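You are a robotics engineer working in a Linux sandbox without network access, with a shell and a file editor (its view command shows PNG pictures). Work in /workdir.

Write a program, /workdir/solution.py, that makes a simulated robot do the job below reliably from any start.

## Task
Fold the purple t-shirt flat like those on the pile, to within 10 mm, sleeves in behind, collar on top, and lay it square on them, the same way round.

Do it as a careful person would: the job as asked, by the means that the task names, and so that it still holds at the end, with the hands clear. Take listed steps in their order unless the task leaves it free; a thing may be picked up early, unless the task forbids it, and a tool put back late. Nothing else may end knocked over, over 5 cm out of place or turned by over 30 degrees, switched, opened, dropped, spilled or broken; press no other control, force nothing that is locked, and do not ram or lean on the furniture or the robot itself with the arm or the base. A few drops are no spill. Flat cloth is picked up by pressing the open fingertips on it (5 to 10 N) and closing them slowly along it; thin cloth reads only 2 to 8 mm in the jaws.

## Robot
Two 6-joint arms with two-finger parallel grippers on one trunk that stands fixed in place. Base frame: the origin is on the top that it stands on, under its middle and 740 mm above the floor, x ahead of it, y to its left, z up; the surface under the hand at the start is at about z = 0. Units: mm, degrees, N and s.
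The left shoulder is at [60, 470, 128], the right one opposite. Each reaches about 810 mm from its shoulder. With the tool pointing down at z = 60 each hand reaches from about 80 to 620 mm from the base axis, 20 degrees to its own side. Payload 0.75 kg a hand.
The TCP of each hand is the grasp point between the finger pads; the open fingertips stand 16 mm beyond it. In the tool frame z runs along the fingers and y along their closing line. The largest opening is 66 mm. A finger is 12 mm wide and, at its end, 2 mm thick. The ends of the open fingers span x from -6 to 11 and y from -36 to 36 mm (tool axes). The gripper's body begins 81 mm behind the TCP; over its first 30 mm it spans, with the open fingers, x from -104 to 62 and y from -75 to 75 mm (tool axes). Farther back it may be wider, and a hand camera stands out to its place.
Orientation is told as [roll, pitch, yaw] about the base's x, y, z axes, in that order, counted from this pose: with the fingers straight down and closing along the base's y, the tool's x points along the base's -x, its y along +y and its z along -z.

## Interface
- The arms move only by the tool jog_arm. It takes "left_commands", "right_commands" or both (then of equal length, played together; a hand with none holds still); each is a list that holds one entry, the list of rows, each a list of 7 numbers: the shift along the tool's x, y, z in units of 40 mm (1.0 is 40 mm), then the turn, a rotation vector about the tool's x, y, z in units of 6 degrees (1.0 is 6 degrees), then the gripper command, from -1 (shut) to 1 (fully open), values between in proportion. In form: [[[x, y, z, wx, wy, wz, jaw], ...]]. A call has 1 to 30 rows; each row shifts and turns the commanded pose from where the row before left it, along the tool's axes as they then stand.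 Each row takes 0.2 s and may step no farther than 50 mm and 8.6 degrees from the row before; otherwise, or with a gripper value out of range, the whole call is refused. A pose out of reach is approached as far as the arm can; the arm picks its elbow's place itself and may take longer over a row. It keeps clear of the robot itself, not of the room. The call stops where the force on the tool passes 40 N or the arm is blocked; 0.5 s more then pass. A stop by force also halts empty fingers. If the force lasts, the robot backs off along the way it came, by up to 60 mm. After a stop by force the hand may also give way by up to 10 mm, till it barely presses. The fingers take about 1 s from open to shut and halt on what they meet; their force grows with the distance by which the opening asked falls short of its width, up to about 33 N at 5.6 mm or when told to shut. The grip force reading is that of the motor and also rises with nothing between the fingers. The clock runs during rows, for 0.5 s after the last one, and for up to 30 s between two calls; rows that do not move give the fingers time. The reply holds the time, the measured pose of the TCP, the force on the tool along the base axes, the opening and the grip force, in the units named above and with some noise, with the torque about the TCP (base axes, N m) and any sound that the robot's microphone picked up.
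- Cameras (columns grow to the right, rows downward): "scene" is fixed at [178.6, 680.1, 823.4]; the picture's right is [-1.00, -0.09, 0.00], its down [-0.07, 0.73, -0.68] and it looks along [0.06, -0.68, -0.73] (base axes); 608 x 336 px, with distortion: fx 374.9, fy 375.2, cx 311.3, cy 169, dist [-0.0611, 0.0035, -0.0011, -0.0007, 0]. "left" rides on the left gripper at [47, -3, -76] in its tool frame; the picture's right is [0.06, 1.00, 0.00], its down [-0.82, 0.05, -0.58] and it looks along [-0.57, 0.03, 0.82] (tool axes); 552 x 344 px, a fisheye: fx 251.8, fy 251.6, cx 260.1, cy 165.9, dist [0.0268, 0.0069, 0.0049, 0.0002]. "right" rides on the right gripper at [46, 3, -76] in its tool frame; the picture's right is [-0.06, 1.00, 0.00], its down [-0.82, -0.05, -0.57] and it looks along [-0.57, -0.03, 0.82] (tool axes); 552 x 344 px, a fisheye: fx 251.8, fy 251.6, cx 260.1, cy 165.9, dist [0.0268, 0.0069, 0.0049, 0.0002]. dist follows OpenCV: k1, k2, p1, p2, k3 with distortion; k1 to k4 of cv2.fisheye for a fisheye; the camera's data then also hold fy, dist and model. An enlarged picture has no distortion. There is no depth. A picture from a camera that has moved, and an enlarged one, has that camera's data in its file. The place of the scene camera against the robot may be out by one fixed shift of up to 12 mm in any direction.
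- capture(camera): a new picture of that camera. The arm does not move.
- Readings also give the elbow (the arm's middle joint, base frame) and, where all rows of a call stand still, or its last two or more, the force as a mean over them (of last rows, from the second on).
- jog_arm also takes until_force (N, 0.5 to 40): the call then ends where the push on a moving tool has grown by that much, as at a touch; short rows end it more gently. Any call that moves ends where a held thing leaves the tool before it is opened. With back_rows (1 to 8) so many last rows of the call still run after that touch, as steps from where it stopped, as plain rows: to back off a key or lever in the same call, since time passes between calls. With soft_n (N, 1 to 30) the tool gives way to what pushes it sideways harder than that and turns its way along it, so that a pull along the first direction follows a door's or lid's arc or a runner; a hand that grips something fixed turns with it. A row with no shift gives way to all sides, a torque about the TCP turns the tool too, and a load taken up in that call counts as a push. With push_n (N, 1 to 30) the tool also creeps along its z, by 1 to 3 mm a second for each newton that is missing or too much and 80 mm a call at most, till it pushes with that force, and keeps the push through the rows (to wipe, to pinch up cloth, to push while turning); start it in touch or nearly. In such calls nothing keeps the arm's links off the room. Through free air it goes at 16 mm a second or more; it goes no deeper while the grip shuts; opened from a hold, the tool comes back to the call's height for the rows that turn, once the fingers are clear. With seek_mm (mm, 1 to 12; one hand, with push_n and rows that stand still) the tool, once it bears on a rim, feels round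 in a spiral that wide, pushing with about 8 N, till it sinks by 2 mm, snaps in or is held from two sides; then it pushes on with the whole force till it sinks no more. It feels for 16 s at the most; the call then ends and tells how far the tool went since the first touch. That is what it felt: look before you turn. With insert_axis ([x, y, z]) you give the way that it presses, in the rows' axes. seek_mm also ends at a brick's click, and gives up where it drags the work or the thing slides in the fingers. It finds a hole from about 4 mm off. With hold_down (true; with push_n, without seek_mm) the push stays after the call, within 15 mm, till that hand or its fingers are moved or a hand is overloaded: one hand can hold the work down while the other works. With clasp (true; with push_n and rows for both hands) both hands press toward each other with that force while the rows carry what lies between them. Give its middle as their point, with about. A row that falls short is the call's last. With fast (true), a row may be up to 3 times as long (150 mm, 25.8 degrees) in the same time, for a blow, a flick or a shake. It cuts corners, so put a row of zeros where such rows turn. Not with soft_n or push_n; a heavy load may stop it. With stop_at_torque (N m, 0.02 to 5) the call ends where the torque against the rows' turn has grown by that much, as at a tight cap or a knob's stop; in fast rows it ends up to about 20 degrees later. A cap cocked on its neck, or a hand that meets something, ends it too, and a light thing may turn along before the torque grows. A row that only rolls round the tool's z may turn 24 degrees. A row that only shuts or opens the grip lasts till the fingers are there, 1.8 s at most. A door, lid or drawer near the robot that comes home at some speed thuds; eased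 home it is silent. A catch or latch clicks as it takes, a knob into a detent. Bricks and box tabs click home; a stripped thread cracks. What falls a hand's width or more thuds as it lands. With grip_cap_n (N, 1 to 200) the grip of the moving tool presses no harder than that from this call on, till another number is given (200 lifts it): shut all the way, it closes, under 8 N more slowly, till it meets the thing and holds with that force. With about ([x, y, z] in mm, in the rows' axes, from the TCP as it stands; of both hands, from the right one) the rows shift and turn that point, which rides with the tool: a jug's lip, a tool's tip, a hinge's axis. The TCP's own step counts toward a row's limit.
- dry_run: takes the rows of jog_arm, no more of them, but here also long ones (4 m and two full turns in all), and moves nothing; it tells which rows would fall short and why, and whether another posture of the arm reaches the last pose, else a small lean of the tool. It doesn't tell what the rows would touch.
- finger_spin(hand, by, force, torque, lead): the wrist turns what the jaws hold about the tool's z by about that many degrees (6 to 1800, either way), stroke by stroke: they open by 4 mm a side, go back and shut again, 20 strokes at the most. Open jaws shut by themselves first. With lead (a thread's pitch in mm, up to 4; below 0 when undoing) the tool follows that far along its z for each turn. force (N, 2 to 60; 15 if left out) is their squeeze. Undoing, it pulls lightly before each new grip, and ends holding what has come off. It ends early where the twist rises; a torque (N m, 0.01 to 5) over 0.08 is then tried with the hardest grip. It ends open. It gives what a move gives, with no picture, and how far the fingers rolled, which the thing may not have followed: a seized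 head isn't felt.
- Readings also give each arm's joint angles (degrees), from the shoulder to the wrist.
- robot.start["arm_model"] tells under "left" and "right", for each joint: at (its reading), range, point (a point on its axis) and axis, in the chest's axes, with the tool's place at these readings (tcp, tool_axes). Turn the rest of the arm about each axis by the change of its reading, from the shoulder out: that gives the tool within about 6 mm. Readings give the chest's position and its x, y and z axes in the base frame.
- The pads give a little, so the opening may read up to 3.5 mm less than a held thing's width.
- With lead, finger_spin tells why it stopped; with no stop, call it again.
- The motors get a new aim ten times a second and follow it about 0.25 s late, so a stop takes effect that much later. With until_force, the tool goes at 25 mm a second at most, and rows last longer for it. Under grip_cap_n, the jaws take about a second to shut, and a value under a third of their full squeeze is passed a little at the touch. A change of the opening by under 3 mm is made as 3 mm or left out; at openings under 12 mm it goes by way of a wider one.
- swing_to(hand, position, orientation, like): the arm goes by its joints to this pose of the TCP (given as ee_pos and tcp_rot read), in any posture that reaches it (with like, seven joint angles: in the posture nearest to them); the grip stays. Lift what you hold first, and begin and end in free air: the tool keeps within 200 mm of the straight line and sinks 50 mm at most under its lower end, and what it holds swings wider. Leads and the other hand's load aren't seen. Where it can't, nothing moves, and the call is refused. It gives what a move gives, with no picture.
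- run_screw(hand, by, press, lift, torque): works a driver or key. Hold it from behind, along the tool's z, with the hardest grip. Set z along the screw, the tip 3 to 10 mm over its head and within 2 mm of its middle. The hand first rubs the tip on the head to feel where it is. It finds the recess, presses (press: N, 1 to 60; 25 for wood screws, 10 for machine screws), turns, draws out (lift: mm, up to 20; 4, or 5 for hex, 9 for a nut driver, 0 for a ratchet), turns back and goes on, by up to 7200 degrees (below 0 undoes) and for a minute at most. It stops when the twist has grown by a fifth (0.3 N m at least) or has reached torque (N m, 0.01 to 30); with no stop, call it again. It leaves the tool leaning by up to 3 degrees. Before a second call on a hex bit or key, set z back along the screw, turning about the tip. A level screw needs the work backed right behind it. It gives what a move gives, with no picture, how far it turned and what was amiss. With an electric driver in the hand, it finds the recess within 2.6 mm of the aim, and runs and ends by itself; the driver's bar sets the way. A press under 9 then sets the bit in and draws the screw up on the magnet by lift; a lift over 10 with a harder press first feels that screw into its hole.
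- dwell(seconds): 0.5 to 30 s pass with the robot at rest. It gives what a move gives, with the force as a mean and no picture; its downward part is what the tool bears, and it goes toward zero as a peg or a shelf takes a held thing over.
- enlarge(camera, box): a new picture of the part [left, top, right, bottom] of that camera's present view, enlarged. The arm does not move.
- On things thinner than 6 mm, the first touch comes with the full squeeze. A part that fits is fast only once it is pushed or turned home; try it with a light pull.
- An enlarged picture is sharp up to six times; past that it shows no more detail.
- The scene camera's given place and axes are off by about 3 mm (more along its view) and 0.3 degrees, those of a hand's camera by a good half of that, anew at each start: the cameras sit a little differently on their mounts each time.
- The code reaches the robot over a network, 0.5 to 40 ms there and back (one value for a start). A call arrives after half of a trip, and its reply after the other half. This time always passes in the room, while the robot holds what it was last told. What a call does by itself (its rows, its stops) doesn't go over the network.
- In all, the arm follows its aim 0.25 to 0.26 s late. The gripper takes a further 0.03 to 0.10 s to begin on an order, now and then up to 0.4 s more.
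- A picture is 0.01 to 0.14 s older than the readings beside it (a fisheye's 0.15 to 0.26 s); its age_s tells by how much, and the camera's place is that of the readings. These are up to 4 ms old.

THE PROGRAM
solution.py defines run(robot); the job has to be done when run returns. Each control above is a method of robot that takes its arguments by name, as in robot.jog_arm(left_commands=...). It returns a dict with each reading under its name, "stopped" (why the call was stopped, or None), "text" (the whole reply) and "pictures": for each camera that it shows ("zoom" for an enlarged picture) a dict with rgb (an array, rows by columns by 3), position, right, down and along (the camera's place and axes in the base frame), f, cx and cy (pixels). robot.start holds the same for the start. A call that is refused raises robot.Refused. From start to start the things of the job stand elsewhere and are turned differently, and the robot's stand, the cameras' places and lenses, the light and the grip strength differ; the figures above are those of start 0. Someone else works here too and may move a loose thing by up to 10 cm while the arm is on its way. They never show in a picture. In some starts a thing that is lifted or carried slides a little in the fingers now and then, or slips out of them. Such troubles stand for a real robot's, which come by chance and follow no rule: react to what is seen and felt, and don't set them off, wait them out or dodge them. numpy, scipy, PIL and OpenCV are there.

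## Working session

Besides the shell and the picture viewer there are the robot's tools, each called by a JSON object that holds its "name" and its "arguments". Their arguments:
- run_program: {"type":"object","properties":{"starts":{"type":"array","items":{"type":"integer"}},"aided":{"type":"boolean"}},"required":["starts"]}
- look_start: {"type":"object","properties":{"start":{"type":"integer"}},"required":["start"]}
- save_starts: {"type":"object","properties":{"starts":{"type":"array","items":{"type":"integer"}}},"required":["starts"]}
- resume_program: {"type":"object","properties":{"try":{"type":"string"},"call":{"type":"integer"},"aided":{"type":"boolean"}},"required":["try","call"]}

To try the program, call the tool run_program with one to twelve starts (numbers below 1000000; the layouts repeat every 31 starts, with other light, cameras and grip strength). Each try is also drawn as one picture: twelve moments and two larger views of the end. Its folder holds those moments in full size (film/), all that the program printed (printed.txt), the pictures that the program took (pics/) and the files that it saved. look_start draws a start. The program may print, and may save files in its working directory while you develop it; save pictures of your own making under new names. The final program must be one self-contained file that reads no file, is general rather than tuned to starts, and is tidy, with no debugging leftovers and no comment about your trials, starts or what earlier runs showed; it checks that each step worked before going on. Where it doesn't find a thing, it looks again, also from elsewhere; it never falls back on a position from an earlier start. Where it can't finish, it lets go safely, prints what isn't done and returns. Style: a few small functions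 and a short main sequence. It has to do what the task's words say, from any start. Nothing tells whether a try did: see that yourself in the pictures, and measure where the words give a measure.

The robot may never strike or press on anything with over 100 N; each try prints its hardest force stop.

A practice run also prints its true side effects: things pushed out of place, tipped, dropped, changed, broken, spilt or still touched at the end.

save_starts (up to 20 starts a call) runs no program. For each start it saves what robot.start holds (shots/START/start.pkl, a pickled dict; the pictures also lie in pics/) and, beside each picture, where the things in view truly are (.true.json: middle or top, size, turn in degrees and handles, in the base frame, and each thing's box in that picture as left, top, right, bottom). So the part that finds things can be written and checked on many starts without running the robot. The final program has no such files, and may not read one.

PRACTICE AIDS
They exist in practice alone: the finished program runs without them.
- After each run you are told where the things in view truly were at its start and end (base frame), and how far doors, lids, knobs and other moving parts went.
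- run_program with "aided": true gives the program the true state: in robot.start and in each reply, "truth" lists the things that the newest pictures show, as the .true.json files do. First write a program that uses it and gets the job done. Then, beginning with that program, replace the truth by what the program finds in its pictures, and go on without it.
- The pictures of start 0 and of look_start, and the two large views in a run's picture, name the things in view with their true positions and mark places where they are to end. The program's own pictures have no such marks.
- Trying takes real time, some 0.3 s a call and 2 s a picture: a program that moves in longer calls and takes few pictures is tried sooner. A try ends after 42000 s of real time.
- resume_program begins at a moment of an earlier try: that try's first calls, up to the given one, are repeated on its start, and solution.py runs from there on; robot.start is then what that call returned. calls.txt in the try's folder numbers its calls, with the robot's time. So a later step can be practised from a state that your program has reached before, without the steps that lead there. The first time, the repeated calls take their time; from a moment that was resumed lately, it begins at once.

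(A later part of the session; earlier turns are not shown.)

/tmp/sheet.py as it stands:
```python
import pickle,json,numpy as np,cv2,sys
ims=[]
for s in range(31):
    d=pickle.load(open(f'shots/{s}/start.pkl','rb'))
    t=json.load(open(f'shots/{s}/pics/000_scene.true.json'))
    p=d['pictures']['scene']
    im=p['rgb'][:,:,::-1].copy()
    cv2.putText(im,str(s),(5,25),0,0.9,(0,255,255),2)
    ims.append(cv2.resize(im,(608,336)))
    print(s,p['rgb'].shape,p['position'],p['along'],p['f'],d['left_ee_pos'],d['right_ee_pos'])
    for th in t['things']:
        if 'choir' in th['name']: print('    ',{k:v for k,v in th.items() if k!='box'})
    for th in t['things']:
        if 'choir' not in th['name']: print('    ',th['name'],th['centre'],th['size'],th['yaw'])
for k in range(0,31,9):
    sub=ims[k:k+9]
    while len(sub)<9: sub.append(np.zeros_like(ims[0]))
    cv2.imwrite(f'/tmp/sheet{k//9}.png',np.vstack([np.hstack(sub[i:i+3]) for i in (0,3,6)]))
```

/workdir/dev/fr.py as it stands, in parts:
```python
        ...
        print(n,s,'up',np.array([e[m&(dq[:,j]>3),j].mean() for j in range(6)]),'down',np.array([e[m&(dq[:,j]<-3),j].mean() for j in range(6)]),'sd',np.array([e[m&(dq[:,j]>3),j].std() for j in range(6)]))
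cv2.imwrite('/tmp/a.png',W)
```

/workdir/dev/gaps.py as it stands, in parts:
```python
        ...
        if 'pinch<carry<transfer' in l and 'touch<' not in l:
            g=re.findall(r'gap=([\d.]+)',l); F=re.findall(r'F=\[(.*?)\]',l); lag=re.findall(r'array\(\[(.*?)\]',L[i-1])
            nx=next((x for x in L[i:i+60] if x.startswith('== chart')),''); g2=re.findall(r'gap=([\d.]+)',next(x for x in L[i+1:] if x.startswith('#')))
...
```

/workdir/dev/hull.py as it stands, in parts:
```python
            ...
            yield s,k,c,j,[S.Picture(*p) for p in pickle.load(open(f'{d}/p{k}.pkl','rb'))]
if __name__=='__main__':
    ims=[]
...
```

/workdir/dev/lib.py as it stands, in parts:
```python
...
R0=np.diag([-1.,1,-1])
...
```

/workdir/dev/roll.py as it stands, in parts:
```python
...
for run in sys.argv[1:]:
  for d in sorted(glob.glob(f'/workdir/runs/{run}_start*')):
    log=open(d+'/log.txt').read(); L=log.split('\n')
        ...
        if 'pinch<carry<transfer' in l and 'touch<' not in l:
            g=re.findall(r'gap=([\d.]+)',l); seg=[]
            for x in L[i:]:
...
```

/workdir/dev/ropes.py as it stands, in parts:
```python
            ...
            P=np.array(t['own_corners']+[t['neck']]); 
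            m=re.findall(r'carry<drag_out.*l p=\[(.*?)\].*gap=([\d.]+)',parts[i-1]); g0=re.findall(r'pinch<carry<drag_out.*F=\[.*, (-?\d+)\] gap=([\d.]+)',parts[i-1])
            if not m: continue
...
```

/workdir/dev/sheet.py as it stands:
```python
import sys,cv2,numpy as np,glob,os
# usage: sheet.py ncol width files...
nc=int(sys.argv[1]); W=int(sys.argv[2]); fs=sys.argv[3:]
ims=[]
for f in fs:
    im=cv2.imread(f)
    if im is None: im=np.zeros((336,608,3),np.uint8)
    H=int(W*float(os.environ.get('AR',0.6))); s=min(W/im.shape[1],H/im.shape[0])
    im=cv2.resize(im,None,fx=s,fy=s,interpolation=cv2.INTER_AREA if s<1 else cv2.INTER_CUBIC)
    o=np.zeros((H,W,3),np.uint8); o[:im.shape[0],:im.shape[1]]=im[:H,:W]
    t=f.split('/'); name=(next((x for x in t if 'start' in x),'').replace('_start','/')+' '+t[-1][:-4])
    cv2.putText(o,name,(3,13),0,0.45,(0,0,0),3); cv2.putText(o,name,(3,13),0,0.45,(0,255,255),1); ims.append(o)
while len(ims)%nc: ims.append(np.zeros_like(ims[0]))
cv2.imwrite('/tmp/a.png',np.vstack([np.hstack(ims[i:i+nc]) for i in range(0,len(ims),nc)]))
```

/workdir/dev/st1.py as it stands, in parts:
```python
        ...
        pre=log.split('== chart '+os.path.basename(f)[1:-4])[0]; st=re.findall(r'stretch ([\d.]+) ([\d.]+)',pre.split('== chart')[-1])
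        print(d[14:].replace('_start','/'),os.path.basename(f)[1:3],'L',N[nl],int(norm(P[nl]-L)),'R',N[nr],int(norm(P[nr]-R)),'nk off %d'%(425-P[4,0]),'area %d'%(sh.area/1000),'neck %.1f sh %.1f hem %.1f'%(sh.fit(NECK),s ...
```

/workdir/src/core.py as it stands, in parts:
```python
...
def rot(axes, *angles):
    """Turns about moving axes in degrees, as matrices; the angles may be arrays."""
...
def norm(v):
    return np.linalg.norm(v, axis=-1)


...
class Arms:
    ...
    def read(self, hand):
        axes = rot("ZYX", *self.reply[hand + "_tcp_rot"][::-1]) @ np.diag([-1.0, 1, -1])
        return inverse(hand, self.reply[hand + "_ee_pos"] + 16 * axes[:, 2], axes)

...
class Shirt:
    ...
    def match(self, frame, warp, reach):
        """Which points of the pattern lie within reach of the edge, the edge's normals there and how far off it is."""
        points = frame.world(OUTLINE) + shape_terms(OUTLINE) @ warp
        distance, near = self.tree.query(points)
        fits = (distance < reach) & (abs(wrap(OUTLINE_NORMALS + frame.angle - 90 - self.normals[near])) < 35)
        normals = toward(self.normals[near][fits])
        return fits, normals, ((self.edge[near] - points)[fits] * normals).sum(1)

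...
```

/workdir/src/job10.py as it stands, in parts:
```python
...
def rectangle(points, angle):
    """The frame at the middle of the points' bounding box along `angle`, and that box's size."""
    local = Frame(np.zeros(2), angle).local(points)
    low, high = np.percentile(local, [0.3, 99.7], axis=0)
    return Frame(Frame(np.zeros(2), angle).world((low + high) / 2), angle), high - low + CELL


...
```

```bash
cd /workdir/runs; awk '/^package/{c++} c==1' 031_start26/log.txt | head -40 | cut -c1-260; ls 031_start26 | head -80 | tr '\n' ' '
```

```text
package 8253 turn 1.8 width 162 182 length 211 neck [ -2.6 193.2]
touch 87 {'left': (array([289., 246.]), 358, array([ 165., -109.,   82.,  -16.,   25.,  -35.]), array([ -85.,   32.,   73.,   17.,   50., -165.])), 'right': (array([285., 138.]), 358, array([ 129., -217.,   82.,  -16.,   41.,   13.]), array([ 84., -33., 153., 
#201 touch<pinch<transfer<retry t=371.5 dt=7.5 real=5 | l p=[285, 295, 179] F=[-4, 2, -2] gap=59.8 | r p=[399, -47, 208] F=[-6, -6, -2] gap=58.7
#202 touch<pinch<transfer<retry t=374.3 dt=2.8 real=2 | l p=[332, 242, 80] F=[1, 0, 2] gap=56.9 | r p=[318, 135, 49] F=[1, 1, 1] gap=55.4
#203 touch<pinch<transfer<retry t=375.4 dt=1.1 real=8 | l p=[328, 241, 43] F=[0, 0, 2] gap=56.9 | r p=[315, 137, 27] F=[1, 2, 2] gap=55.4
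lag {'left': array([-0.2, -0.2, -1.1]), 'right': array([-1.7,  1.7,  2.6])}
#204 pinch<transfer<retry<fold t=377.5 dt=2.1 real=52 | l p=[314, 240, 26] F=[7, 0, 14] gap=7.6 | r p=[313, 134, 10] F=[7, 5, 8] gap=4.0
   snap pinch left 205
   snap pinch right 206
#207 follow<transfer<retry t=382.9 dt=5.4 real=118 | l p=[366, -162, 310] F=[-6, 7, -4] gap=6.5 | r p=[335, -292, 306] F=[2, 4, 4] gap=4.0
   off {'left': [-9.0, -3.0, -0.0], 'right': [-6.0, 1.0, 1.0]}
   snap hang left 208
   snap hang right 209
   snap peek zoom 210
#211 follow<transfer<retry t=386.3 dt=3.4 real=75 | l p=[172, -102, 96] F=[0, 6, 0] gap=6.8 | r p=[130, -213, 101] F=[0, 0, 2] gap=3.6
   off {'left': [5.0, 3.0, -3.0], 'right': [3.0, -2.0, -3.0]}
   snap held left 212
   snap held right 213
#214 rise<release<transfer<retry t=388.3 dt=2.0 real=30 | l p=[144, -98, 211] F=[1, 1, -2] gap=29.5 | r p=[108, -207, 215] F=[0, -1, -2] gap=30.2
#215 take<edge_pictures<inspect<attempt t=393.7 dt=5.4 real=5 | l p=[294, 506, 308] F=[3, 0, 2] gap=29.5 | r p=[135, -157, 299] F=[0, -3, -3] gap=65.9
#217 take<edge_pictures<inspect<attempt t=396.7 dt=3.0 real=2 | r p=[235, -81, 270] F=[0, -5, -2] gap=65.9
#219 take<edge_pictures<inspect<attempt t=398.7 dt=2.0 real=1 | r p=[198, -264, 295] F=[1, 3, 2] gap=65.9
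#221 take<edge_pictures<inspect<attempt t=400.8 dt=2.1 real=1 | r p=[185, -313, 287] F=[0, 2, 3] gap=65.9
#223 take<edge_pictures<inspect<attempt t=406.0 dt=5.2 real=3 | r p=[29, -169, 377] F=[3, -4, -4] gap=65.9
#225 take<edge_pictures<inspect<attempt t=409.6 dt=3.6 real=2 | r p=[338, -186, 364] F=[2, 3, 3] gap=65.9
#227 take<edge_pictures<inspect<attempt t=411.1 dt=1.5 real=1 | r p=[306, -137, 353] F=[-4, -3, -3] gap=65.9
#229 take<edge_pictures<inspect<attempt t=413.1 dt=2.0 real=1 | r p=[448, -198, 256] F=[-5, -1, -2] gap=65.9
== chart 12_end after call 230 {'centre': [227.0, -203.0, 74.0], 'top_z': 98.0, 'own_corners': [[303.0, -199.0, 70.0], [266.0, -325.0, 21.0], [319.0, -277.0, 60.0], [237.0, -191.0, 67.0]], 'lies_open': 0.32, 'neck': [342.0, -204.0, 61.0]}
JUDGE foot [112.  113.8 113.3] body [108.3 111.2 109.5] far 121 collar -25 turn 11.2 fill 0.813 z [27.8 24.5 30.5]
ERRORS {'width': 4.98, 'length': 0.17, 'place': 0.52, 'squareness': 1.7, 'height': 0.79, 'collar': 1.3, 'turn': 1.4} Sun Jan  3 03:33:41 2027
ATTEMPT Sun Jan  3 03:33:41 2027 {'minutes': 285, 'mirror': 91, 'sv': 288, 'corner': 64, 'hem': -16, 'margin': 54, 'deep': 28, 'step': 48, 'open': 56, 'level': 2, 'slant': 35, 'down': 32}
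bench Frame(origin=array([505.,  95.]), angle=160) Frame(origin=array([445., 145.]), angle=180) -20
#231 take<cover<look<look_round t=418.0 dt=4.9 real=3 | l p=[362, 232, 373] F=[-5, 3, -4] gap=63.7 | r p=[298, -524, 303] F=[2, 0, 2] gap=65.9
#233 take<cover<look<look_round t=420.6 dt=2.6 real=1 | l p=[218, 276, 489] F=[2, 0, 5] gap=63.7
TROUBLE the shirt is not in view
#235 recover<find_shirt<attempt t=424.1 dt=3.5 real=2 | l p=[294, 504, 308] F=[4, 0, 3] gap=63.7
#236 recover<find_shirt<attempt t=425.7 dt=1.6 real=1 | r p=[297, -525, 301] F=[4, -1, 3] gap=65.9
touch 50 {'right': (array([ 257., -253.]), -19, array([345., 230.,  60.,   0.,   0.,   0.,   0.]), array([ 69.,  59.,  40., -10.,  28.,   4.]))}
#237 touch<pinch<carry<drag_out t=429.6 dt=3.9 real=2 | r p=[271, -254, 134] F=[1, 0, 2] gap=45.7
#238 touch<pinch<carry<drag_out t=430.7 dt=1.1 real=6 | r p=[269, -252, 98] F=[2, 1, 2] gap=45.7
c01_heap.pkl c02_loosen.pkl c03_rope.pkl c04_corners.pkl c05_shoulders.pkl c06_smooth.pkl c07_sleeve.pkl c08_corner.pkl c09_sleeve.pkl c10_corner.pkl c11_package.pkl c12_end.pkl c13_heap.pkl c14_loosen.pkl c15_rope.pkl c16_corners.pkl c17_heap.pkl c18_rope.pkl c19_corners.pkl c20_rope.pkl c21_corners.pkl c22_hem.pkl c23_shoulders.pkl c24_smooth.pkl c25_shoulders.pkl c26_smooth.pkl c27_sleeve.pkl c28_corner.pkl c29_sleeve.pkl c30_corner.pkl c31_package.pkl c32_end.pkl c33_heap.pkl c34_loosen.pkl c35_rope.pkl c36_corners.pkl c37_rope.pkl c38_corners.pkl c39_shoulders.pkl c40_smooth.pkl c41_shoulders.pkl c42_smooth.pkl c43_shoulders.pkl c44_smooth.pkl c45_sleeve.pkl c46_corner.pkl c47_sleeve.pkl c48_corner.pkl c49_package.pkl c50_end.pkl c51_heap.pkl c52_loosen.pkl c53_rope.pkl c54_corners.pkl c55_rope.pkl c56_corners.pkl c57_hem.pkl c58_rope.pkl c59_corners.pkl c60_shoulders.pkl c61_smooth.pkl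 c62_shoulders.pkl c63_smooth.pkl c64_shoulders.pkl c65_smooth.pkl c66_rope.pkl c67_corners.pkl c68_rope.pkl c69_corners.pkl c70_shoulders.pkl c71_smooth.pkl c72_sleeve.pkl c73_corner.pkl c74_sleeve.pkl c75_corner.pkl c76_package.pkl c77_missed.pkl c78_package.pkl c79_end.pkl calls.txt 
```

```bash
cd /workdir/dev; cat > att.py <<'E'
"""attempt table of a run"""
import sys,glob,re,numpy as np,pickle,cv2,ast,os
def attempts(run):
    out=[]
    for d in sorted(glob.glob(f'/workdir/runs/{run}_start*'),key=lambda d:int(d.split('start')[-1])):
        T=open(d+'/log.txt').read().split('\nATTEMPT ')[1:]
        for k,t in enumerate(T):
            a=dict(dir=d,start=int(d.split('start')[-1]),k=k+1,text=t,V=ast.literal_eval(t[t.index('{'):t.index('}')+1]))
            a['charts']=re.findall(r'== chart (\S+)',t)
            m=re.findall(r'package (\d+) turn (\S+) width (\d+) (\d+) length (\d+) neck \[\s*(\S+)\s+(\S+)\s*\]',t)
            a['pack']=[[float(x) for x in p] for p in m]
            m=re.search(r'JUDGE foot \[(.*?)\] body \[(.*?)\] far (\S+) collar (\S+) turn (\S+) fill (\S+) z \[(.*?)\]',t)
            if m: a['judge']=dict(foot=np.array(m[1].split(),float),body=np.array(m[2].split(),float),far=float(m[3]),collar=float(m[4]),turn=float(m[5]),fill=float(m[6]),z=np.array(m[7].split(),float))
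            m=re.search(r'ERRORS (\{.*?\})',t)
            if m: a['err']=eval(m[1],{'inf':9.})
            a['gaps']=[[float(g) for g in re.findall(r'gap=([\d.]+)',l)] for l in t.split('\n') if re.match(r'#\d+ (pinch|follow)<transfer',l)]
            out.append(a)
    return out
def aligned(d,name,origin,angle,sc,R=(140,150),rect=None,gam=0.7):
    c=pickle.load(open(f'{d}/c{name}.pkl','rb')); w,h=int(2*R[0]*sc),int(2*R[1]*sc)
    U,Vv=np.meshgrid((np.arange(w)-w/2)/sc,(h/2-np.arange(h))/sc); a=np.radians(angle); ev=np.array([np.cos(a),np.sin(a)]); eu=np.array([ev[1],-ev[0]])
    P=origin+U[...,None]*eu+Vv[...,None]*ev; C=((P-c['corner'])/2).astype(np.float32)
    im=cv2.remap(c['rgb'][:,:,::-1].copy(),C[...,1],C[...,0],cv2.INTER_CUBIC); im=(255*np.clip(im/255.*1.25,0,1)**gam).astype(np.uint8)
    px=lambda p:(int(w/2+(p-origin)@eu*sc),int(h/2-(p-origin)@ev*sc))
    if rect: cv2.rectangle(im,(int(w/2-94.5*sc),int(h/2-114.5*sc)),(int(w/2+94.5*sc),int(h/2+114.5*sc)),(0,200,0),1)
    t=c['truth']
    if t:
        for k,p in enumerate(t['own_corners']+[t['neck']]): cv2.circle(im,px(np.array(p[:2])),2,[(0,0,255),(0,128,255),(255,255,0),(0,255,0),(255,255,255)][k],-1)
    return im
def label(im,n):
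    cv2.putText(im,n,(2,11),0,0.4,(0,0,0),3); cv2.putText(im,n,(2,11),0,0.4,(0,255,255),1); return im
def sheet(ims,nc,out='/tmp/a.png'):
    h=max(i.shape[0] for i in ims); w=max(i.shape[1] for i in ims)
    ims=[np.pad(i,((0,h-i.shape[0]+1),(0,w-i.shape[1]+1),(0,0))) for i in ims]
    while len(ims)%nc: ims.append(np.zeros_like(ims[0]))
    cv2.imwrite(out,np.vstack([np.hstack(ims[i:i+nc]) for i in range(0,len(ims),nc)]))
def load(a,suffix): 
    n=[c for c in a['charts'] if c.endswith(suffix)][-1]; return n,pickle.load(open(f"{a['dir']}/c{n}.pkl",'rb'))
def pack_im(a,sc):
    n,c=load(a,'package'); l=c['lines'][0]; e=l[1]-l[0]
    return label(aligned(a['dir'],n,l[0]+e/np.linalg.norm(e)*105,np.degrees(np.arctan2(e[1],e[0])),sc,rect=1),f"{a['start']}#{a['k']} pack")
def end_im(a,sc):
    n,c=load(a,'end'); l=c['lines'][0]; e=l[0]-l[1]
    return label(aligned(a['dir'],n,l.mean(0),np.degrees(np.arctan2(e[1],e[0])),sc,rect=1),f"{a['start']}#{a['k']} {max(a['err'].values()):.1f}")
if __name__=='__main__':
    for a in attempts(sys.argv[1]):
        if not a['pack']: continue
        V=a['V']; p=a['pack'][-1]; s=f"{a['start']:2d}#{a['k']:<2d} m{V['mirror']} s{V['sv']} c{V['corner']} h{V['hem']} g{V['margin']} d{V['down']} | t{p[1]:4.1f} w{p[2]:.0f}/{p[3]:.0f} l{p[4]:.0f} n{p[5]:3.0f} |"
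        s+=' '.join('%.0f/%.0f'%tuple(g) for g in a['gaps'] if len(g)==2).ljust(22)
        if 'judge' in a:
            j=a['judge']; s+=f"| W{j['body'][0]+j['body'][1]:.0f} dW{j['body'][0]+j['body'][1]-p[3]:3.0f} du{(j['body'][1]-j['body'][0])/2:3.0f} near{j['body'][2]:.0f} far{j['far']:.0f} col{j['collar']:3.0f} t{j['turn']:5.1f} f{j['fill']:.2f} max {max(a['err'].values()):.1f}"
        print(s)
E
python att.py 031
```

```text
 0#1  m87 s288 c70 h-16 g54 d32 | t-2.4 w182/182 l207 n-11 |8/8 7/7 7/8           | W187 dW  5 du  4 near113 far120 col  8 t -0.7 f0.91 max 0.8
 0#2  m87 s288 c64 h-16 g54 d48 | t 3.1 w168/168 l211 n  3 |8/8 7/7 7/7           | W174 dW  6 du  3 near114 far121 col -3 t  2.6 f0.90 max 1.9
 1#1  m91 s288 c70 h-16 g42 d32 | t-1.4 w181/183 l206 n -4 |8/7 6/5 6/5           | W193 dW 10 du  8 near113 far116 col 15 t -4.1 f0.91 max 0.9
 1#2  m91 s278 c70 h-16 g42 d48 | t 3.5 w186/186 l214 n  2 |9/7 6/6 6/6           | W190 dW  4 du  3 near116 far100 col 19 t -9.5 f0.93 max 1.7
 1#3  m87 s278 c70 h-16 g42 d32 | t 4.4 w175/181 l204 n 11 |8/8 6/7 6/7           | W180 dW -1 du  1 near110 far112 col  7 t -2.0 f0.92 max 1.0
 2#1  m91 s288 c64 h-24 g42 d32 | t 4.4 w165/167 l206 n  3 |10/8 8/7 8/7          | W167 dW  0 du -1 near108 far126 col 13 t -0.8 f0.94 max 2.8
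 2#2  m91 s288 c64 h-24 g42 d48 | t-4.3 w191/192 l193 n 11 |8/8 5/7 5/7           | W201 dW  9 du -3 near105 far114 col-18 t -1.7 f0.86 max 1.8
 2#3  m87 s288 c64 h-24 g42 d32 | t-0.5 w181/184 l204 n -3 |7/8 7/5 7/5           | W196 dW 12 du  2 near108 far123 col  6 t -3.3 f0.92 max 1.0
 2#6  m91 s278 c64 h-24 g42 d48 | t 0.8 w177/189 l207 n -7 |8/6 7/5 7/5           | W192 dW  3 du  2 near104 far123 col 10 t  1.0 f0.91 max 0.9
 3#1  m87 s288 c64 h-16 g42 d48 | t 7.0 w172/187 l210 n  3 |9/0 9/0 10/3 8/2 8/2  | W214 dW 27 du  5 near101 far137 col -6 t  7.8 f0.88 max 4.5
 3#2  m91 s288 c70 h-24 g54 d48 | t 2.6 w184/188 l219 n  0 |8/4 6/4 6/3           | W212 dW 24 du 11 near107 far135 col -9 t  1.6 f0.88 max 3.9
 3#4  m87 s288 c70 h-16 g42 d48 | t 2.1 w192/192 l200 n -4 |7/8 6/7 6/6           | W200 dW  8 du -2 near104 far115 col 11 t -3.7 f0.94 max 1.3
11#2  m91 s278 c64 h-16 g42 d48 | t 4.6 w179/179 l208 n  2 |8/1 6/1 6/1           | W196 dW 17 du  1 near112 far123 col-21 t  5.4 f0.83 max 1.5
11#3  m91 s278 c64 h-24 g54 d48 | t 4.1 w157/175 l209 n  1 |8/4 6/4 6/3           | W196 dW 21 du -6 near113 far124 col-54 t 18.2 f0.82 max 2.4
12#1  m91 s278 c64 h-16 g54 d48 | t 3.9 w164/178 l206 n -0 |9/9 7/8 7/8           | W171 dW -7 du  3 near111 far114 col 20 t -2.6 f0.94 max 2.3
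12#2  m87 s288 c70 h-24 g42 d32 | t-2.9 w180/182 l203 n -3 |8/8 7/7 7/7           | W198 dW 16 du  6 near116 far115 col 25 t -6.4 f0.89 max 2.5
12#3  m87 s288 c70 h-24 g42 d32 | t 2.3 w174/182 l199 n -5 |9/7 7/6 7/6           | W189 dW  7 du  4 near103 far119 col  3 t -2.1 f0.92 max 0.9
12#4  m87 s278 c70 h-16 g54 d48 | t 1.1 w184/184 l207 n  0 |8/9 7/5 7/4           | W189 dW  5 du  5 near111 far126 col  4 t -2.7 f0.90 max 1.1
12#5  m87 s278 c64 h-24 g54 d48 | t 1.8 w176/177 l207 n -3 |9/9 7/8 7/8           | W184 dW  7 du  2 near111 far117 col 16 t -7.6 f0.90 max 1.0
14#1  m91 s278 c64 h-24 g54 d32 | t 0.6 w181/194 l221 n-11 |7/4 6/4 6/4           | W203 dW  9 du -6 near109 far130 col 16 t  1.8 f0.88 max 2.9
14#2  m87 s278 c70 h-16 g54 d32 | t 4.2 w203/203 l209 n  2 |4/7 3/6 3/6           | W218 dW 15 du -5 near111 far128 col 16 t -2.9 f0.87 max 5.1
14#3  m87 s278 c70 h-24 g54 d32 | t 1.1 w184/188 l211 n-14 |8/5 7/4 7/4           | W205 dW 17 du  1 near110 far121 col 37 t -5.7 f0.90 max 2.9
20#1  m91 s288 c70 h-16 g42 d48 | t 2.0 w185/185 l206 n -5 |9/8 8/6 8/6           | W206 dW 21 du  7 near103 far125 col  4 t  2.8 f0.90 max 2.7
20#24 m87 s278 c70 h-16 g42 d48 | t 3.8 w171/175 l205 n  3 |7/8 6/7 5/7           | W183 dW  8 du  8 near114 far105 col-19 t  4.6 f0.89 max 1.4
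21#1  m87 s278 c64 h-24 g42 d32 | t 5.0 w182/183 l222 n -2 |6/0 6/0 2/0           
21#2  m87 s288 c64 h-24 g42 d32 | t 1.0 w177/178 l208 n  2 |8/8 5/4 4/4           | W198 dW 20 du -4 near109 far124 col -6 t -0.4 f0.90 max 1.5
21#3  m91 s278 c70 h-16 g54 d48 | t-0.7 w193/193 l215 n -4 |4/5 3/4 3/4           
21#4  m91 s278 c70 h-16 g54 d48 | t 0.4 w169/186 l212 n -2 |8/0 9/0 9/0           
24#1  m91 s288 c64 h-16 g42 d48 | t 5.4 w173/179 l207 n  7 |9/4 7/4 7/4           | W198 dW 19 du  1 near114 far120 col-10 t  5.2 f0.88 max 1.6
24#2  m91 s278 c70 h-16 g54 d32 | t 2.2 w195/198 l204 n-19 |6/5 4/4 4/4           | W208 dW 10 du  6 near108 far130 col 18 t-12.2 f0.87 max 3.3
24#3  m91 s278 c70 h-24 g54 d48 | t 0.6 w187/187 l216 n -4 |8/3 7/3 7/2           | W232 dW 45 du  9 near113 far126 col -0 t  5.2 f0.86 max 6.7
26#1  m91 s288 c64 h-16 g54 d32 | t 1.8 w162/182 l211 n -3 |8/4 6/4 7/4           | W220 dW 38 du  1 near110 far121 col-25 t 11.2 f0.81 max 5.0
26#2  m91 s288 c64 h-16 g54 d32 | t 4.0 w170/178 l202 n -4 |9/6 8/4 8/4           | W205 dW 27 du  1 near107 far122 col-15 t  5.8 f0.89 max 3.4
26#3  m87 s288 c64 h-24 g42 d32 | t-0.3 w171/182 l216 n -6 |8/4 7/3 7/3           | W205 dW 23 du  9 near111 far132 col-22 t  6.9 f0.82 max 3.8
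26#4  m91 s288 c64 h-16 g54 d32 | t 1.7 w189/191 l205 n-27 |8/0 7/4 5/4 5/4       | W208 dW 16 du -4 near104 far128 col  9 t -2.6 f0.90 max 3.8
27#1  m91 s278 c64 h-24 g54 d48 | t11.3 w168/181 l215 n -2 |8/0 7/0 7/0           
27#2  m87 s288 c64 h-24 g54 d48 | t 3.8 w179/188 l222 n  2 |8/2 6/1 6/1           | W218 dW 30 du  5 near115 far129 col-27 t  9.0 f0.82 max 4.7
27#4  m87 s288 c70 h-24 g54 d32 | t 4.4 w174/174 l212 n  7 |8/3 7/2 7/2           | W195 dW 21 du -1 near108 far126 col-43 t 13.2 f0.86 max 2.2
```

```bash
cd /workdir/dev; cat > t7.py <<'E'
from att import *
A=[a for a in attempts('031') if 'judge' in a]
sel=A[int(sys.argv[1]):int(sys.argv[2])]
ims=[]
for a in sel: ims+= [pack_im(a,0.85),end_im(a,0.85)]
sheet(ims,6)
E
python t7.py 0 15
```

```text
(no output)
```

View /tmp/a.png

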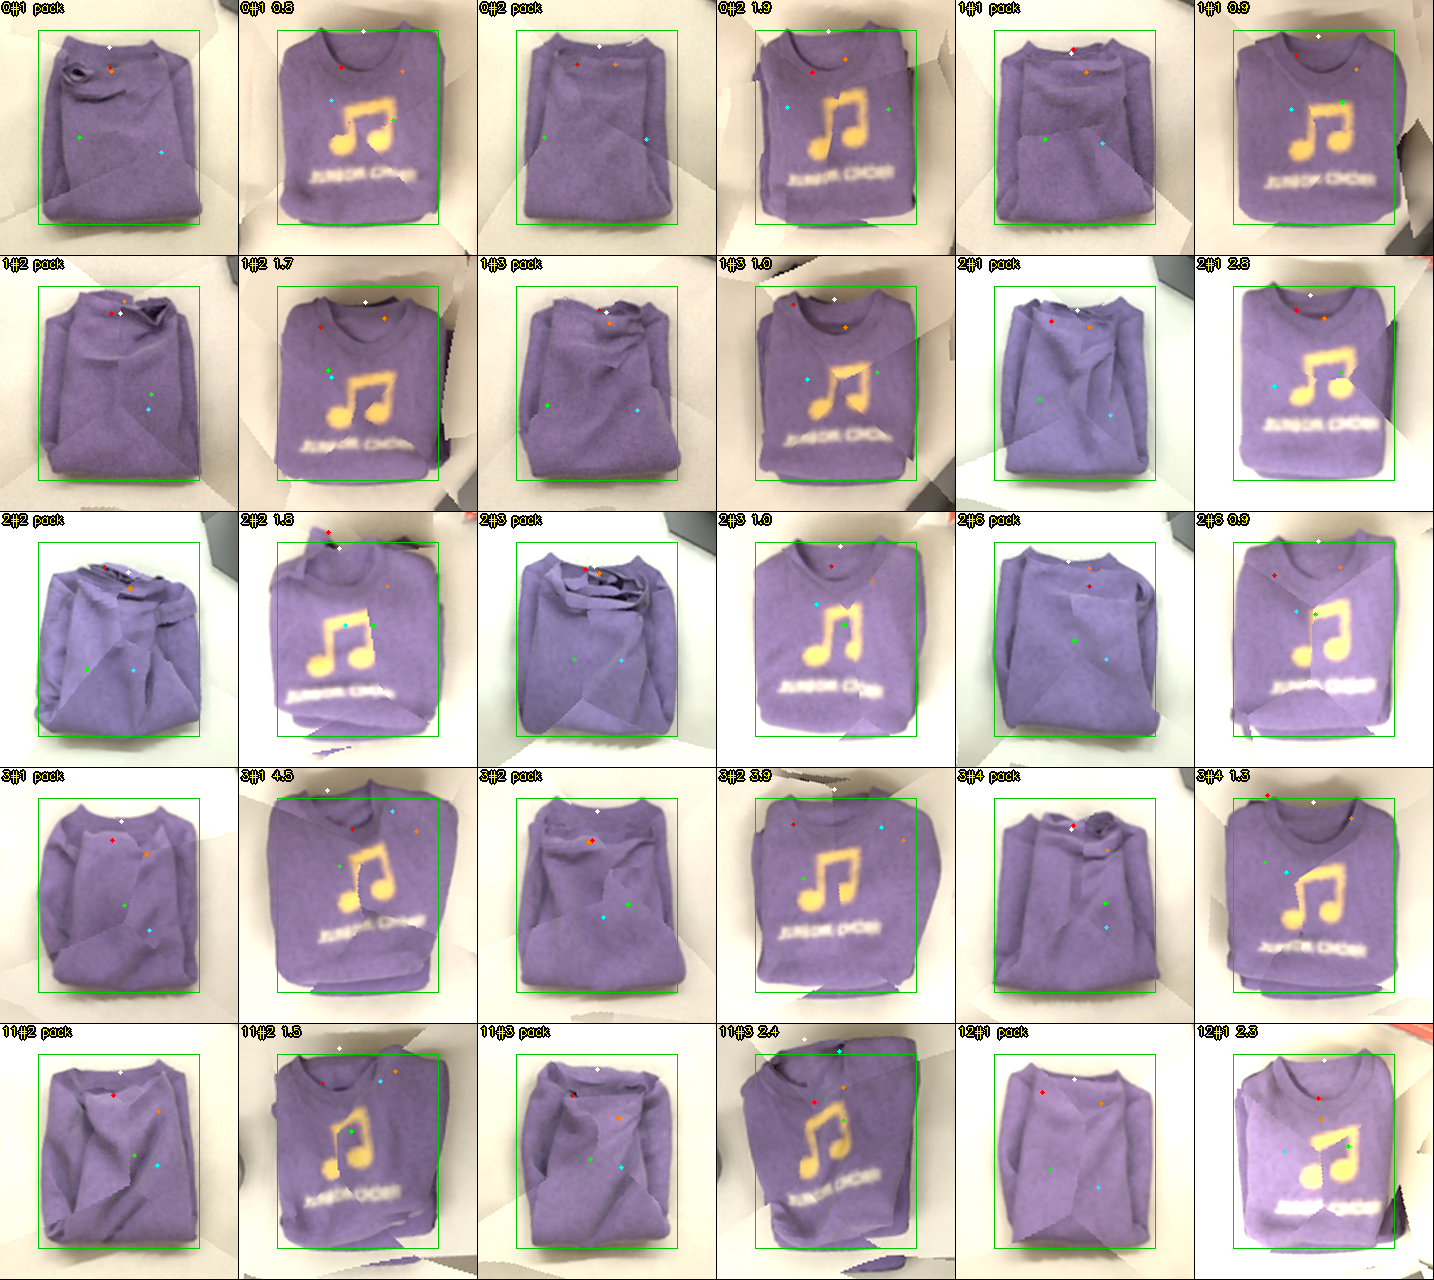

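```bash
cd /workdir/dev; cat > t8.py <<'E'
from att import *
import sim; S=sim.load()
for a in attempts('031'):
    L=a['text'].split('\n')
    for i,l in enumerate(L):
        if re.match(r'#\d+ pinch<transfer',l):
            lag=re.findall(r'array\(\[(.*?)\]',L[i-1]); g=re.findall(r'gap=([\d.]+)',l); F=re.findall(r'F=\[(.*?)\]',l); P=re.findall(r'p=\[(.*?)\]',l)
            t=[x for x in L[:i] if x.startswith('touch')][-1]; grips=re.findall(r"\(array\(\[(.*?)\]\), (\d+)",t)
            if len(g)<2 or len(lag)<2: print(a['start'],a['k'],l[:150]); continue
            print(f"{a['start']:2d}#{a['k']:<2d} {l.split()[0]:6s} gap {g[0]:>4} {g[1]:>4} | L z{P[0].split(',')[2]} F {F[0]:12s} | R {grips[1][0]} {grips[1][1]} z{P[1].split(',')[2]} F {F[1]:12s} lag {lag[1].replace(' ','')} cost {t.split()[1]}")
E
python t8.py; grep -h ^CAL /workdir/runs/031_start{0,1,2,12,20,3,11,14,21,24,26,27}/log.txt | sed 's/\[[^]]*\] {/{/; s/array//g' | cut -c1-170
```

```text
 0#1  #404   gap  8.0  8.0 | L z 18 F 6, -3, 12    | R 263., 128. 343 z 22 F 2, 0, 8      lag 2.3,-0.5,-1.9 cost 64
 0#2  #619   gap  8.0  7.7 | L z 20 F 7, -2, 16    | R 264., 119. 342 z 17 F 6, 4, 8      lag 3.5,0.,1.5 cost 68
 1#1  #305   gap  7.8  6.8 | L z 18 F 7, -1, 16    | R 249., 112. 338 z 23 F 2, -2, 7     lag -1.2,0.4,-0.9 cost 55
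 1#2  #800   gap  8.8  7.3 | L z 14 F 7, -1, 18    | R 236., 117. 345 z 21 F 4, 2, 8      lag -4.9,2.8,-1.5 cost 54
 1#3  #1040  gap  7.5  7.5 | L z 14 F 7, -2, 16    | R 262., 130. 337 z 26 F 0, 0, 8      lag 1.3,1.5,-0. cost 56
 2#1  #234   gap  9.9  7.7 | L z 14 F 8, -1, 19    | R 253., 163. 345 z 15 F 4, 3, 9      lag -0.1,1.3,3.3 cost 57
 2#2  #558   gap  7.5  7.7 | L z 13 F 7, 0, 19     | R 230., 156. 349 z 11 F 6, 5, 9      lag 0.5,-0.5,-3. cost 42
 2#3  #818   gap  7.3  7.5 | L z 11 F 7, -1, 16    | R 253., 159. 343 z 12 F 5, 4, 9      lag -1.3,0.3,1. cost 41
 2#6  #1316  gap  7.9  6.4 | L z 13 F 7, 0, 16     | R 270., 157. 351 z 13 F 5, 6, 9      lag 0.9,-0.4,1.6 cost 64
 3#1  #257   gap  9.2  0.0 | L z 21 F 7, -1, 17    | R 288., 127. 347 z 19 F 4, 3, 9      lag 2.9,-0.4,0.1 cost 72
 3#1  #277   gap  8.8  0.0 | L z 21 F 7, -1, 16    | R 280., 130. 348 z 18 F 5, -4, 10    lag 2.8,-0.8,0.4 cost 89
 3#1  #297   gap 10.1  2.7 | L z 21 F 7, -2, 17    | R 273., 122. 348 z 20 F 4, 1, 9      lag 2.6,-1.,-0.5 cost 72
 3#2  #623   gap  8.1  4.2 | L z 20 F 7, -1, 15    | R 270.,  95. 345 z 21 F 2, -1, 10    lag -0.8,1.2,-0.8 cost 71
 3#4  #1227  gap  7.3  7.9 | L z 23 F 6, 1, 18     | R 234., 114. 343 z 24 F 4, 0, 8      lag -4.2,1.7,1.4 cost 53
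11#2  #671   gap  7.9  1.4 | L z 18 F 8, 0, 18     | R 282., 112. 345 z 12 F 6, 3, 7      lag 1.2,-1.6,-0.2 cost 240
11#3  #1050  gap  8.3  4.0 | L z 14 F 7, -1, 17    | R 279., 132. 351 z 16 F 1, -4, 9     lag 2.6,-2.,0.3 cost 320
12#1  #200   gap  9.4  9.1 | L z 10 F 7, 0, 20     | R 264., 129. 348 z 17 F 4, 2, 11     lag 2.3,2.7,2.3 cost 88
12#2  #473   gap  8.4  8.0 | L z 9 F 8, -1, 14    | R 260., 111. 343 z 17 F 4, 1, 11     lag -1.1,0.,1. cost 50
12#3  #708   gap  8.8  7.0 | L z 10 F 6, -1, 15    | R 249., 102. 343 z 18 F 4, 2, 11     lag -0.8,-0.6,-1. cost 60
12#4  #1038  gap  8.0  8.8 | L z 9 F 7, -2, 14    | R 257., 124. 337 z 19 F 2, -4, 11    lag 1.4,-2.,-1.6 cost 72
12#5  #1337  gap  9.4  8.8 | L z 9 F 7, -2, 18    | R 262., 123. 344 z 18 F 3, -2, 12    lag -0.3,0.3,-1.9 cost 70
14#1  #470   gap  7.2  4.4 | L z 18 F 6, 1, 17     | R 280., 129. 345 z 22 F 5, 5, 8      lag 4.2,1.2,3.4 cost 94
14#2  #837   gap  4.3  6.9 | L z 16 F 7, -2, 16    | R 245.,  99. 344 z 23 F 4, 2, 10     lag 0.1,-0.9,-0.4 cost 43
14#3  #1203  gap  8.5  4.9 | L z 18 F 8, -1, 17    | R 281., 137. 335 z 24 F 0, -4, 7     lag 0.5,0.7,0.7 cost 78
20#1  #228   gap  8.8  7.5 | L z 28 F 6, 0, 16     | R 267., 126. 346 z 22 F 6, 1, 12     lag 0.4,-1.,0.9 cost 42
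20#24 #4539  gap  7.2  7.5 | L z 24 F 8, -2, 14    | R 269., 136. 344 z 22 F 4, 1, 11     lag 2.1,0.2,0.3 cost 60
21#1  #266   gap  6.1  0.0 | L z 10 F 8, -3, 18    | R 272., 112. 342 z 16 F 8, -6, 13    lag 3.1,0.1,0.5 cost 60
21#1  #285   gap  6.1  0.0 | L z 11 F 7, -2, 15    | R 274., 112. 346 z 16 F 9, -4, 12    lag 1.5,-1.1,0.6 cost 60
21#1  #304   gap  2.0  0.0 | L z 8 F 8, -2, 15    | R 278., 114. 347 z 16 F 11, 2, 10    lag 1.6,-1.5,0.5 cost 66
21#2  #587   gap  7.5  7.8 | L z 10 F 7, -1, 18    | R 253., 111. 338 z 20 F 3, -1, 10    lag -2.9,-0.9,0.1 cost 63
21#3  #869   gap  3.7  5.4 | L z 8 F 4, -1, 16    | R 252.,  97. 336 z 20 F 3, 0, 11     lag -1.6,-1.3,0.2 cost 65
21#4  #1162  gap  8.2  0.0 | L z 11 F 9, -1, 17    | R 276., 127. 351 z 17 F 6, -6, 13    lag -1.5,-0.5,1.5 cost 95
21#4  #1184  gap  8.8  0.0 | L z 11 F 7, 1, 18     | R 270., 125. 348 z 17 F 5, -10, 14   lag 0.2,0.4,0.3 cost 113
21#4  #1203  gap  8.8  0.0 | L z 11 F 9, -3, 21    | R 264., 119. 345 z 17 F 5, -7, 13    lag -1.4,1.6,0.6 cost 115
24#1  #289   gap  8.7  3.8 | L z 15 F 8, -1, 18    | R 255., 114. 342 z 19 F 4, 3, 7      lag 3.7,2.9,5.9 cost 108
24#2  #686   gap  6.4  4.9 | L z 16 F 8, 0, 15     | R 272., 128. 349 z 16 F 5, 5, 6      lag -0.3,3.8,6.9 cost 217
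24#3  #977   gap  8.1  2.6 | L z 17 F 7, -2, 14    | R 282., 122. 347 z 18 F 3, 4, 4      lag -0.1,2.2,5.4 cost 169
26#1  #204   gap  7.6  4.0 | L z 26 F 7, 0, 14     | R 285., 138. 358 z 10 F 7, 5, 8      lag -1.7,1.7,2.6 cost 87
26#2  #510   gap  9.0  6.1 | L z 27 F 6, 0, 16     | R 269., 131. 347 z 11 F 4, 1, 12     lag 2.4,-0.5,-0.4 cost 73
26#3  #778   gap  7.9  3.6 | L z 26 F 6, -2, 14    | R 262., 117. 337 z 11 F 2, -1, 10    lag 2.8,-1.1,-0.1 cost 61
26#4  #1178  gap  7.6  0.0 | L z 24 F 8, 0, 14     | R 279., 143. 346 z 5 F 9, 0, 11     lag 0.7,1.1,0.4 cost 50
26#4  #1197  gap  6.8  4.3 | L z 24 F 7, -2, 12    | R 273., 149. 348 z 8 F 5, 3, 9      lag 2.2,-0.6,0.1 cost 61
27#1  #201   gap  7.8  0.0 | L z 22 F 8, -1, 16    | R 274., 148. 349 z 28 F 5, -5, 12    lag 5.3,-0.4,9.1 cost 84
27#1  #220   gap  7.1  0.0 | L z 22 F 6, 0, 14     | R 268., 152. 353 z 29 F 6, -6, 12    lag 6.4,-0.9,9. cost 96
27#1  #241   gap  7.1  0.0 | L z 22 F 6, 1, 17     | R 263., 154. 355 z 29 F 8, -4, 13    lag 3.6,0.2,8.7 cost 91
27#2  #564   gap  7.8  1.5 | L z 22 F 6, -2, 14    | R 276., 136. 345 z 31 F 4, 0, 12     lag 5.2,-0.7,8.4 cost 68
27#4  #979   gap  8.4  3.2 | L z 23 F 6, -2, 15    | R 268., 119. 346 z 31 F 3, -2, 14    lag 5.2,0.7,8.3 cost 83
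CAL [10, 10] 1.04 {'left': ([-0.2,  0.3,  0.2,  0.3,  0.2,  1.7]), 'right': ([ 0.4, -0.2,  0.9,  0.4, -1. , -4.2])}
CAL [10, 10] 1.5 {'left': ([ 0.5, -0.3,  0.2, -1.7,  0.7,  0.7]), 'right': ([-0. ,  0.1,  1.4,  1.2, -1.1, -2.5])}
CAL [10, 10] 1.54 {'left': ([ 1.1, -0.1,  0. , -2.5,  1.3, -3. ]), 'right': ([-1.7, -0.5,  1.3,  4.1, -0.8, -3.1])}
CAL [10, 10] 1.32 {'left': ([ 1.7, -0.6,  0.5, -3. ,  2.8, -2.7]), 'right': ([-0.1, -0.4,  0.2,  1.5, -0.5,  1. ])}
CAL [10, 10] 0.88 {'left': ([-0.9,  0.2, -0.1,  4.4,  0.1, -0. ]), 'right': ([ 0.7, -0.2,  0.1, -0. , -2.7,  0. ])}
CAL [10, 10] 1.37 {'left': ([-1. ,  0.1, -0.1,  2.5,  1. ,  1.5]), 'right': ([ 1.3, -0.2,  0.7, -1.1, -0. ,  3.7])}
CAL [9, 10] 0.79 {'left': ([ 0.4, -0.1,  0.1, -1.4,  0.7,  2.5]), 'right': ([ 0.6,  0.2, -0.2,  2.1,  0. , -1. ])}
CAL [10, 10] 1.18 {'left': ([-0.1, -0.4,  0.4, -2.1, -0.2, -2. ]), 'right': ([ 0.5, -0. ,  0.5, -0.6,  0.9, -0.1])}
CAL [10, 10] 1.03 {'left': ([ 0.2, -0.9,  0.3, -2.9,  1.5, -4.2]), 'right': ([-0.2, -0.4,  0.2,  1. ,  2.7,  2.4])}
CAL [10, 10] 0.97 {'left': ([ 0.8, -0.4,  0.4, -0.4,  1.6,  0.6]), 'right': ([ 1.5, -0.1, -0.1, -0.6, -2. ,  0.7])}
CAL [8, 10] 1.15 {'left': ([-1.6,  0.2,  0.5,  3.3, -0.8, -1.5]), 'right': ([-1.2, -0.4,  0.1,  5. ,  1.2, -1.3])}
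CAL [10, 10] 1.28 {'left': ([-0.9,  0.3, -0.2,  4.5,  1.7,  1.7]), 'right': ([ 3.4, -0.5, -0.6, -5.4, -1.1, -0.2])}
```

```bash
cd /workdir/dev; ls ../runs/031_start21/pics | head -5; sed -n 266,269p ../runs/031_start21/calls.txt | cut -c1-300; cat snaps.py
```

```text
000_left.json
000_left.png
000_right.json
000_right.png
000_scene.json
266 502.4 s jog_arm
267 502.4 s capture
268 502.4 s capture
269 507.6 s jog_arm
"""snaps.py RUN ncol W start:chartregex[:cam[:tag]] ... : snaps taken after that chart"""
import sys,re,glob,os
run,nc,W=sys.argv[1:4]; out=[]
for a in sys.argv[4:]:
    s,pat,cam,tag=(a.split(':')+['.','.'])[:4]; r=run
    if '/' in s: r,s=s.split('/')
    d=f'/workdir/runs/{r}_start{s}'; files=sorted(f for f in glob.glob(d+'/pics/*.png') if '000_' not in f)
    log=open(d+'/log.txt').read(); jogs={int(x) for x in re.findall(r'^#(\d+) ',log,re.M)}
    caps=[n for n in range(1,2000) if n not in jogs]
    for part in log.split('== chart ')[1:]:
        if re.search(pat,part.split()[0]):
            out+=[files[caps.index(int(n))] for t,c,n in re.findall(r'snap (\w+) (\w+) (\d+)',part) if re.search(cam,c) and re.search(tag,t)]
os.system(f'python /workdir/dev/sheet.py {nc} {W} '+' '.join(out))
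```

```bash
cd /workdir/dev; cat > pk.py <<'E'
"""pictures by call number"""
import glob,re,json,cv2,numpy as np
def pic(d,call):
    caps=[int(l.split()[0]) for l in open(d+'/calls.txt') if l.split()[-1] in('capture','enlarge')]
    files=sorted((f for f in glob.glob(d+'/pics/*.png') if '/000_' not in f),key=lambda f:int(f.split('/')[-1].split('_')[0]))
    f=files[caps.index(call)]; return cv2.imread(f),json.load(open(f[:-3]+'json'))
E
cat > t9.py <<'E'
from att import *; from pk import pic
import sim; S=sim.load(); np.set_printoptions(precision=0,suppress=True)
ims=[]
for a in attempts('031'):
    L=a['text'].split('\n')
    for i,l in enumerate(L):
        if re.match(r'#\d+ pinch<transfer',l) and 'snap pinch right' in L[i+2]:
            n=int(l.split()[0][1:]); g=re.findall(r'gap=([\d.]+)',l)
            try: im,c=pic(a['dir'],n+2)
            except Exception as e: continue
            st=pickle.load(open(f"/workdir/shots/{a['start']}/start.pkl",'rb')); L0=st['pictures']['right']; R0=S.rot('ZYX',*st['right_tcp_rot'][::-1])@np.diag([-1.,1,-1])
            M=R0.T@np.c_[L0['right'],L0['down'],L0['along']]; R=np.c_[c['right'],c['down'],c['along']]@M.T
            print(f"{a['start']:2d}#{a['k']:<2d} gap {g[1]:>4} x {(R[:,0]*100)} y {R[:,1]*100} z {R[:,2]*100}")
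            if (a['start'],a['k']) in eval(sys.argv[1]): ims.append(label(cv2.resize((255*(im/255.)**0.7).astype(np.uint8),None,fx=0.65,fy=0.65),f"{a['start']}#{a['k']} {g[1]}"))
sheet(ims,4)
E
python t9.py "[(0,1),(12,1),(3,1),(3,4),(21,1),(21,2),(27,2),(24,3)]"
```

```text
 0#1  gap  8.0 x [-66. -65. -39.] y [-71.  36.  61.] z [-26.  67. -69.]
 0#2  gap  7.7 x [53. 82. 22.] y [ 74. -32. -59.] z [-41.  48. -77.]
 1#1  gap  6.8 x [-61. -68. -41.] y [-75.  31.  59.] z [-27.  66. -70.]
 1#2  gap  7.3 x [-53. -74. -41.] y [-77.  23.  59.] z [-35.  63. -69.]
 1#3  gap  7.5 x [-62. -66. -42.] y [-74.  33.  58.] z [-25.  67. -70.]
 2#1  gap  7.7 x [-56. -72. -41.] y [-78.  30.  55.] z [-27.  63. -73.]
 2#2  gap  7.7 x [-44. -81. -40.] y [-82.  18.  55.] z [-37.  57. -74.]
 2#3  gap  7.5 x [-52. -75. -40.] y [-80.  25.  55.] z [-31.  60. -73.]
 2#6  gap  6.4 x [-50. -77. -40.] y [-80.  23.  55.] z [-33.  60. -73.]
 3#1  gap  0.0 x [-55. -69. -47.] y [-79.  24.  56.] z [-28.  68. -68.]
 3#1  gap  0.0 x [-61. -65. -46.] y [-76.  32.  56.] z [-21.  69. -69.]
 3#1  gap  2.7 x [-55. -70. -46.] y [-79.  24.  56.] z [-28.  67. -68.]
 3#2  gap  4.2 x [-58. -67. -47.] y [-78.  28.  57.] z [-25.  69. -68.]
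 3#4  gap  7.9 x [-51. -75. -43.] y [-79.  21.  57.] z [-33.  63. -70.]
11#2  gap  1.4 x [-52. -75. -42.] y [-80.  24.  55.] z [-31.  62. -72.]
11#3  gap  4.0 x [-66. -61. -42.] y [-73.  40.  56.] z [-18.  68. -71.]
12#1  gap  9.1 x [39. 84. 38.] y [ 87. -21. -44.] z [-28.  51. -81.]
12#2  gap  8.0 x [-52. -73. -44.] y [-80.  23.  56.] z [-30.  64. -70.]
12#3  gap  7.0 x [-51. -74. -44.] y [-80.  21.  56.] z [-32.  64. -70.]
12#4  gap  8.8 x [-66. -61. -45.] y [-74.  39.  56.] z [-16.  69. -70.]
12#5  gap  8.8 x [-58. -68. -44.] y [-77.  30.  56.] z [-25.  67. -70.]
14#1  gap  4.4 x [47. 79. 39.] y [ 84. -28. -46.] z [-25.  55. -80.]
14#2  gap  6.9 x [-55. -73. -41.] y [-77.  26.  58.] z [-32.  63. -70.]
14#3  gap  4.9 x [-72. -54. -44.] y [-68.  43.  59.] z [-13.  72. -68.]
20#1  gap  7.5 x [-52. -75. -41.] y [-78.  21.  60.] z [-36.  62. -69.]
20#24 gap  7.5 x [-62. -68. -40.] y [-73.  32.  60.] z [-28.  66. -69.]
21#1  gap  0.0 x [-54. -68. -49.] y [-81.  27.  52.] z [-22.  67. -70.]
21#1  gap  0.0 x [-50. -72. -48.] y [-83.  23.  52.] z [-26.  66. -71.]
21#1  gap  0.0 x [-49. -72. -49.] y [-83.  21.  51.] z [-26.  66. -70.]
21#2  gap  7.8 x [-57. -66. -48.] y [-79.  30.  53.] z [-21.  69. -70.]
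21#3  gap  5.4 x [-58. -65. -49.] y [-79.  32.  52.] z [-19.  69. -70.]
21#4  gap  0.0 x [-57. -67. -48.] y [-80.  31.  52.] z [-20.  68. -71.]
21#4  gap  0.0 x [-60. -64. -48.] y [-78.  35.  52.] z [-17.  69. -71.]
21#4  gap  0.0 x [-63. -61. -48.] y [-76.  38.  52.] z [-14.  70. -70.]
24#1  gap  3.8 x [47. 84. 26.] y [ 77. -25. -59.] z [-43.  48. -76.]
24#2  gap  4.9 x [41. 85. 34.] y [ 85. -22. -48.] z [-33.  49. -81.]
24#3  gap  2.6 x [43. 83. 35.] y [ 85. -23. -47.] z [-31.  50. -81.]
26#1  gap  4.0 x [-32. -80. -51.] y [-91.  10.  40.] z [-27.  59. -76.]
26#2  gap  6.1 x [-61. -66. -45.] y [-77.  36.  52.] z [-18.  66. -73.]
26#3  gap  3.6 x [-64. -62. -45.] y [-76.  40.  51.] z [-14.  67. -73.]
26#4  gap  0.0 x [-50. -76. -43.] y [-82.  25.  51.] z [-27.  60. -75.]
26#4  gap  4.3 x [-52. -74. -43.] y [-81.  28.  52.] z [-26.  62. -74.]
27#1  gap  0.0 x [-73. -57. -38.] y [-65.  39.  65.] z [-22.  72. -65.]
27#1  gap  0.0 x [-68. -62. -38.] y [-68.  34.  65.] z [-27.  71. -65.]
27#1  gap  0.0 x [-66. -64. -39.] y [-69.  32.  66.] z [-30.  70. -65.]
27#2  gap  1.5 x [-68. -62. -39.] y [-68.  33.  66.] z [-28.  71. -64.]
27#4  gap  3.2 x [-74. -55. -39.] y [-64.  40.  66.] z [-21.  74. -65.]
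```

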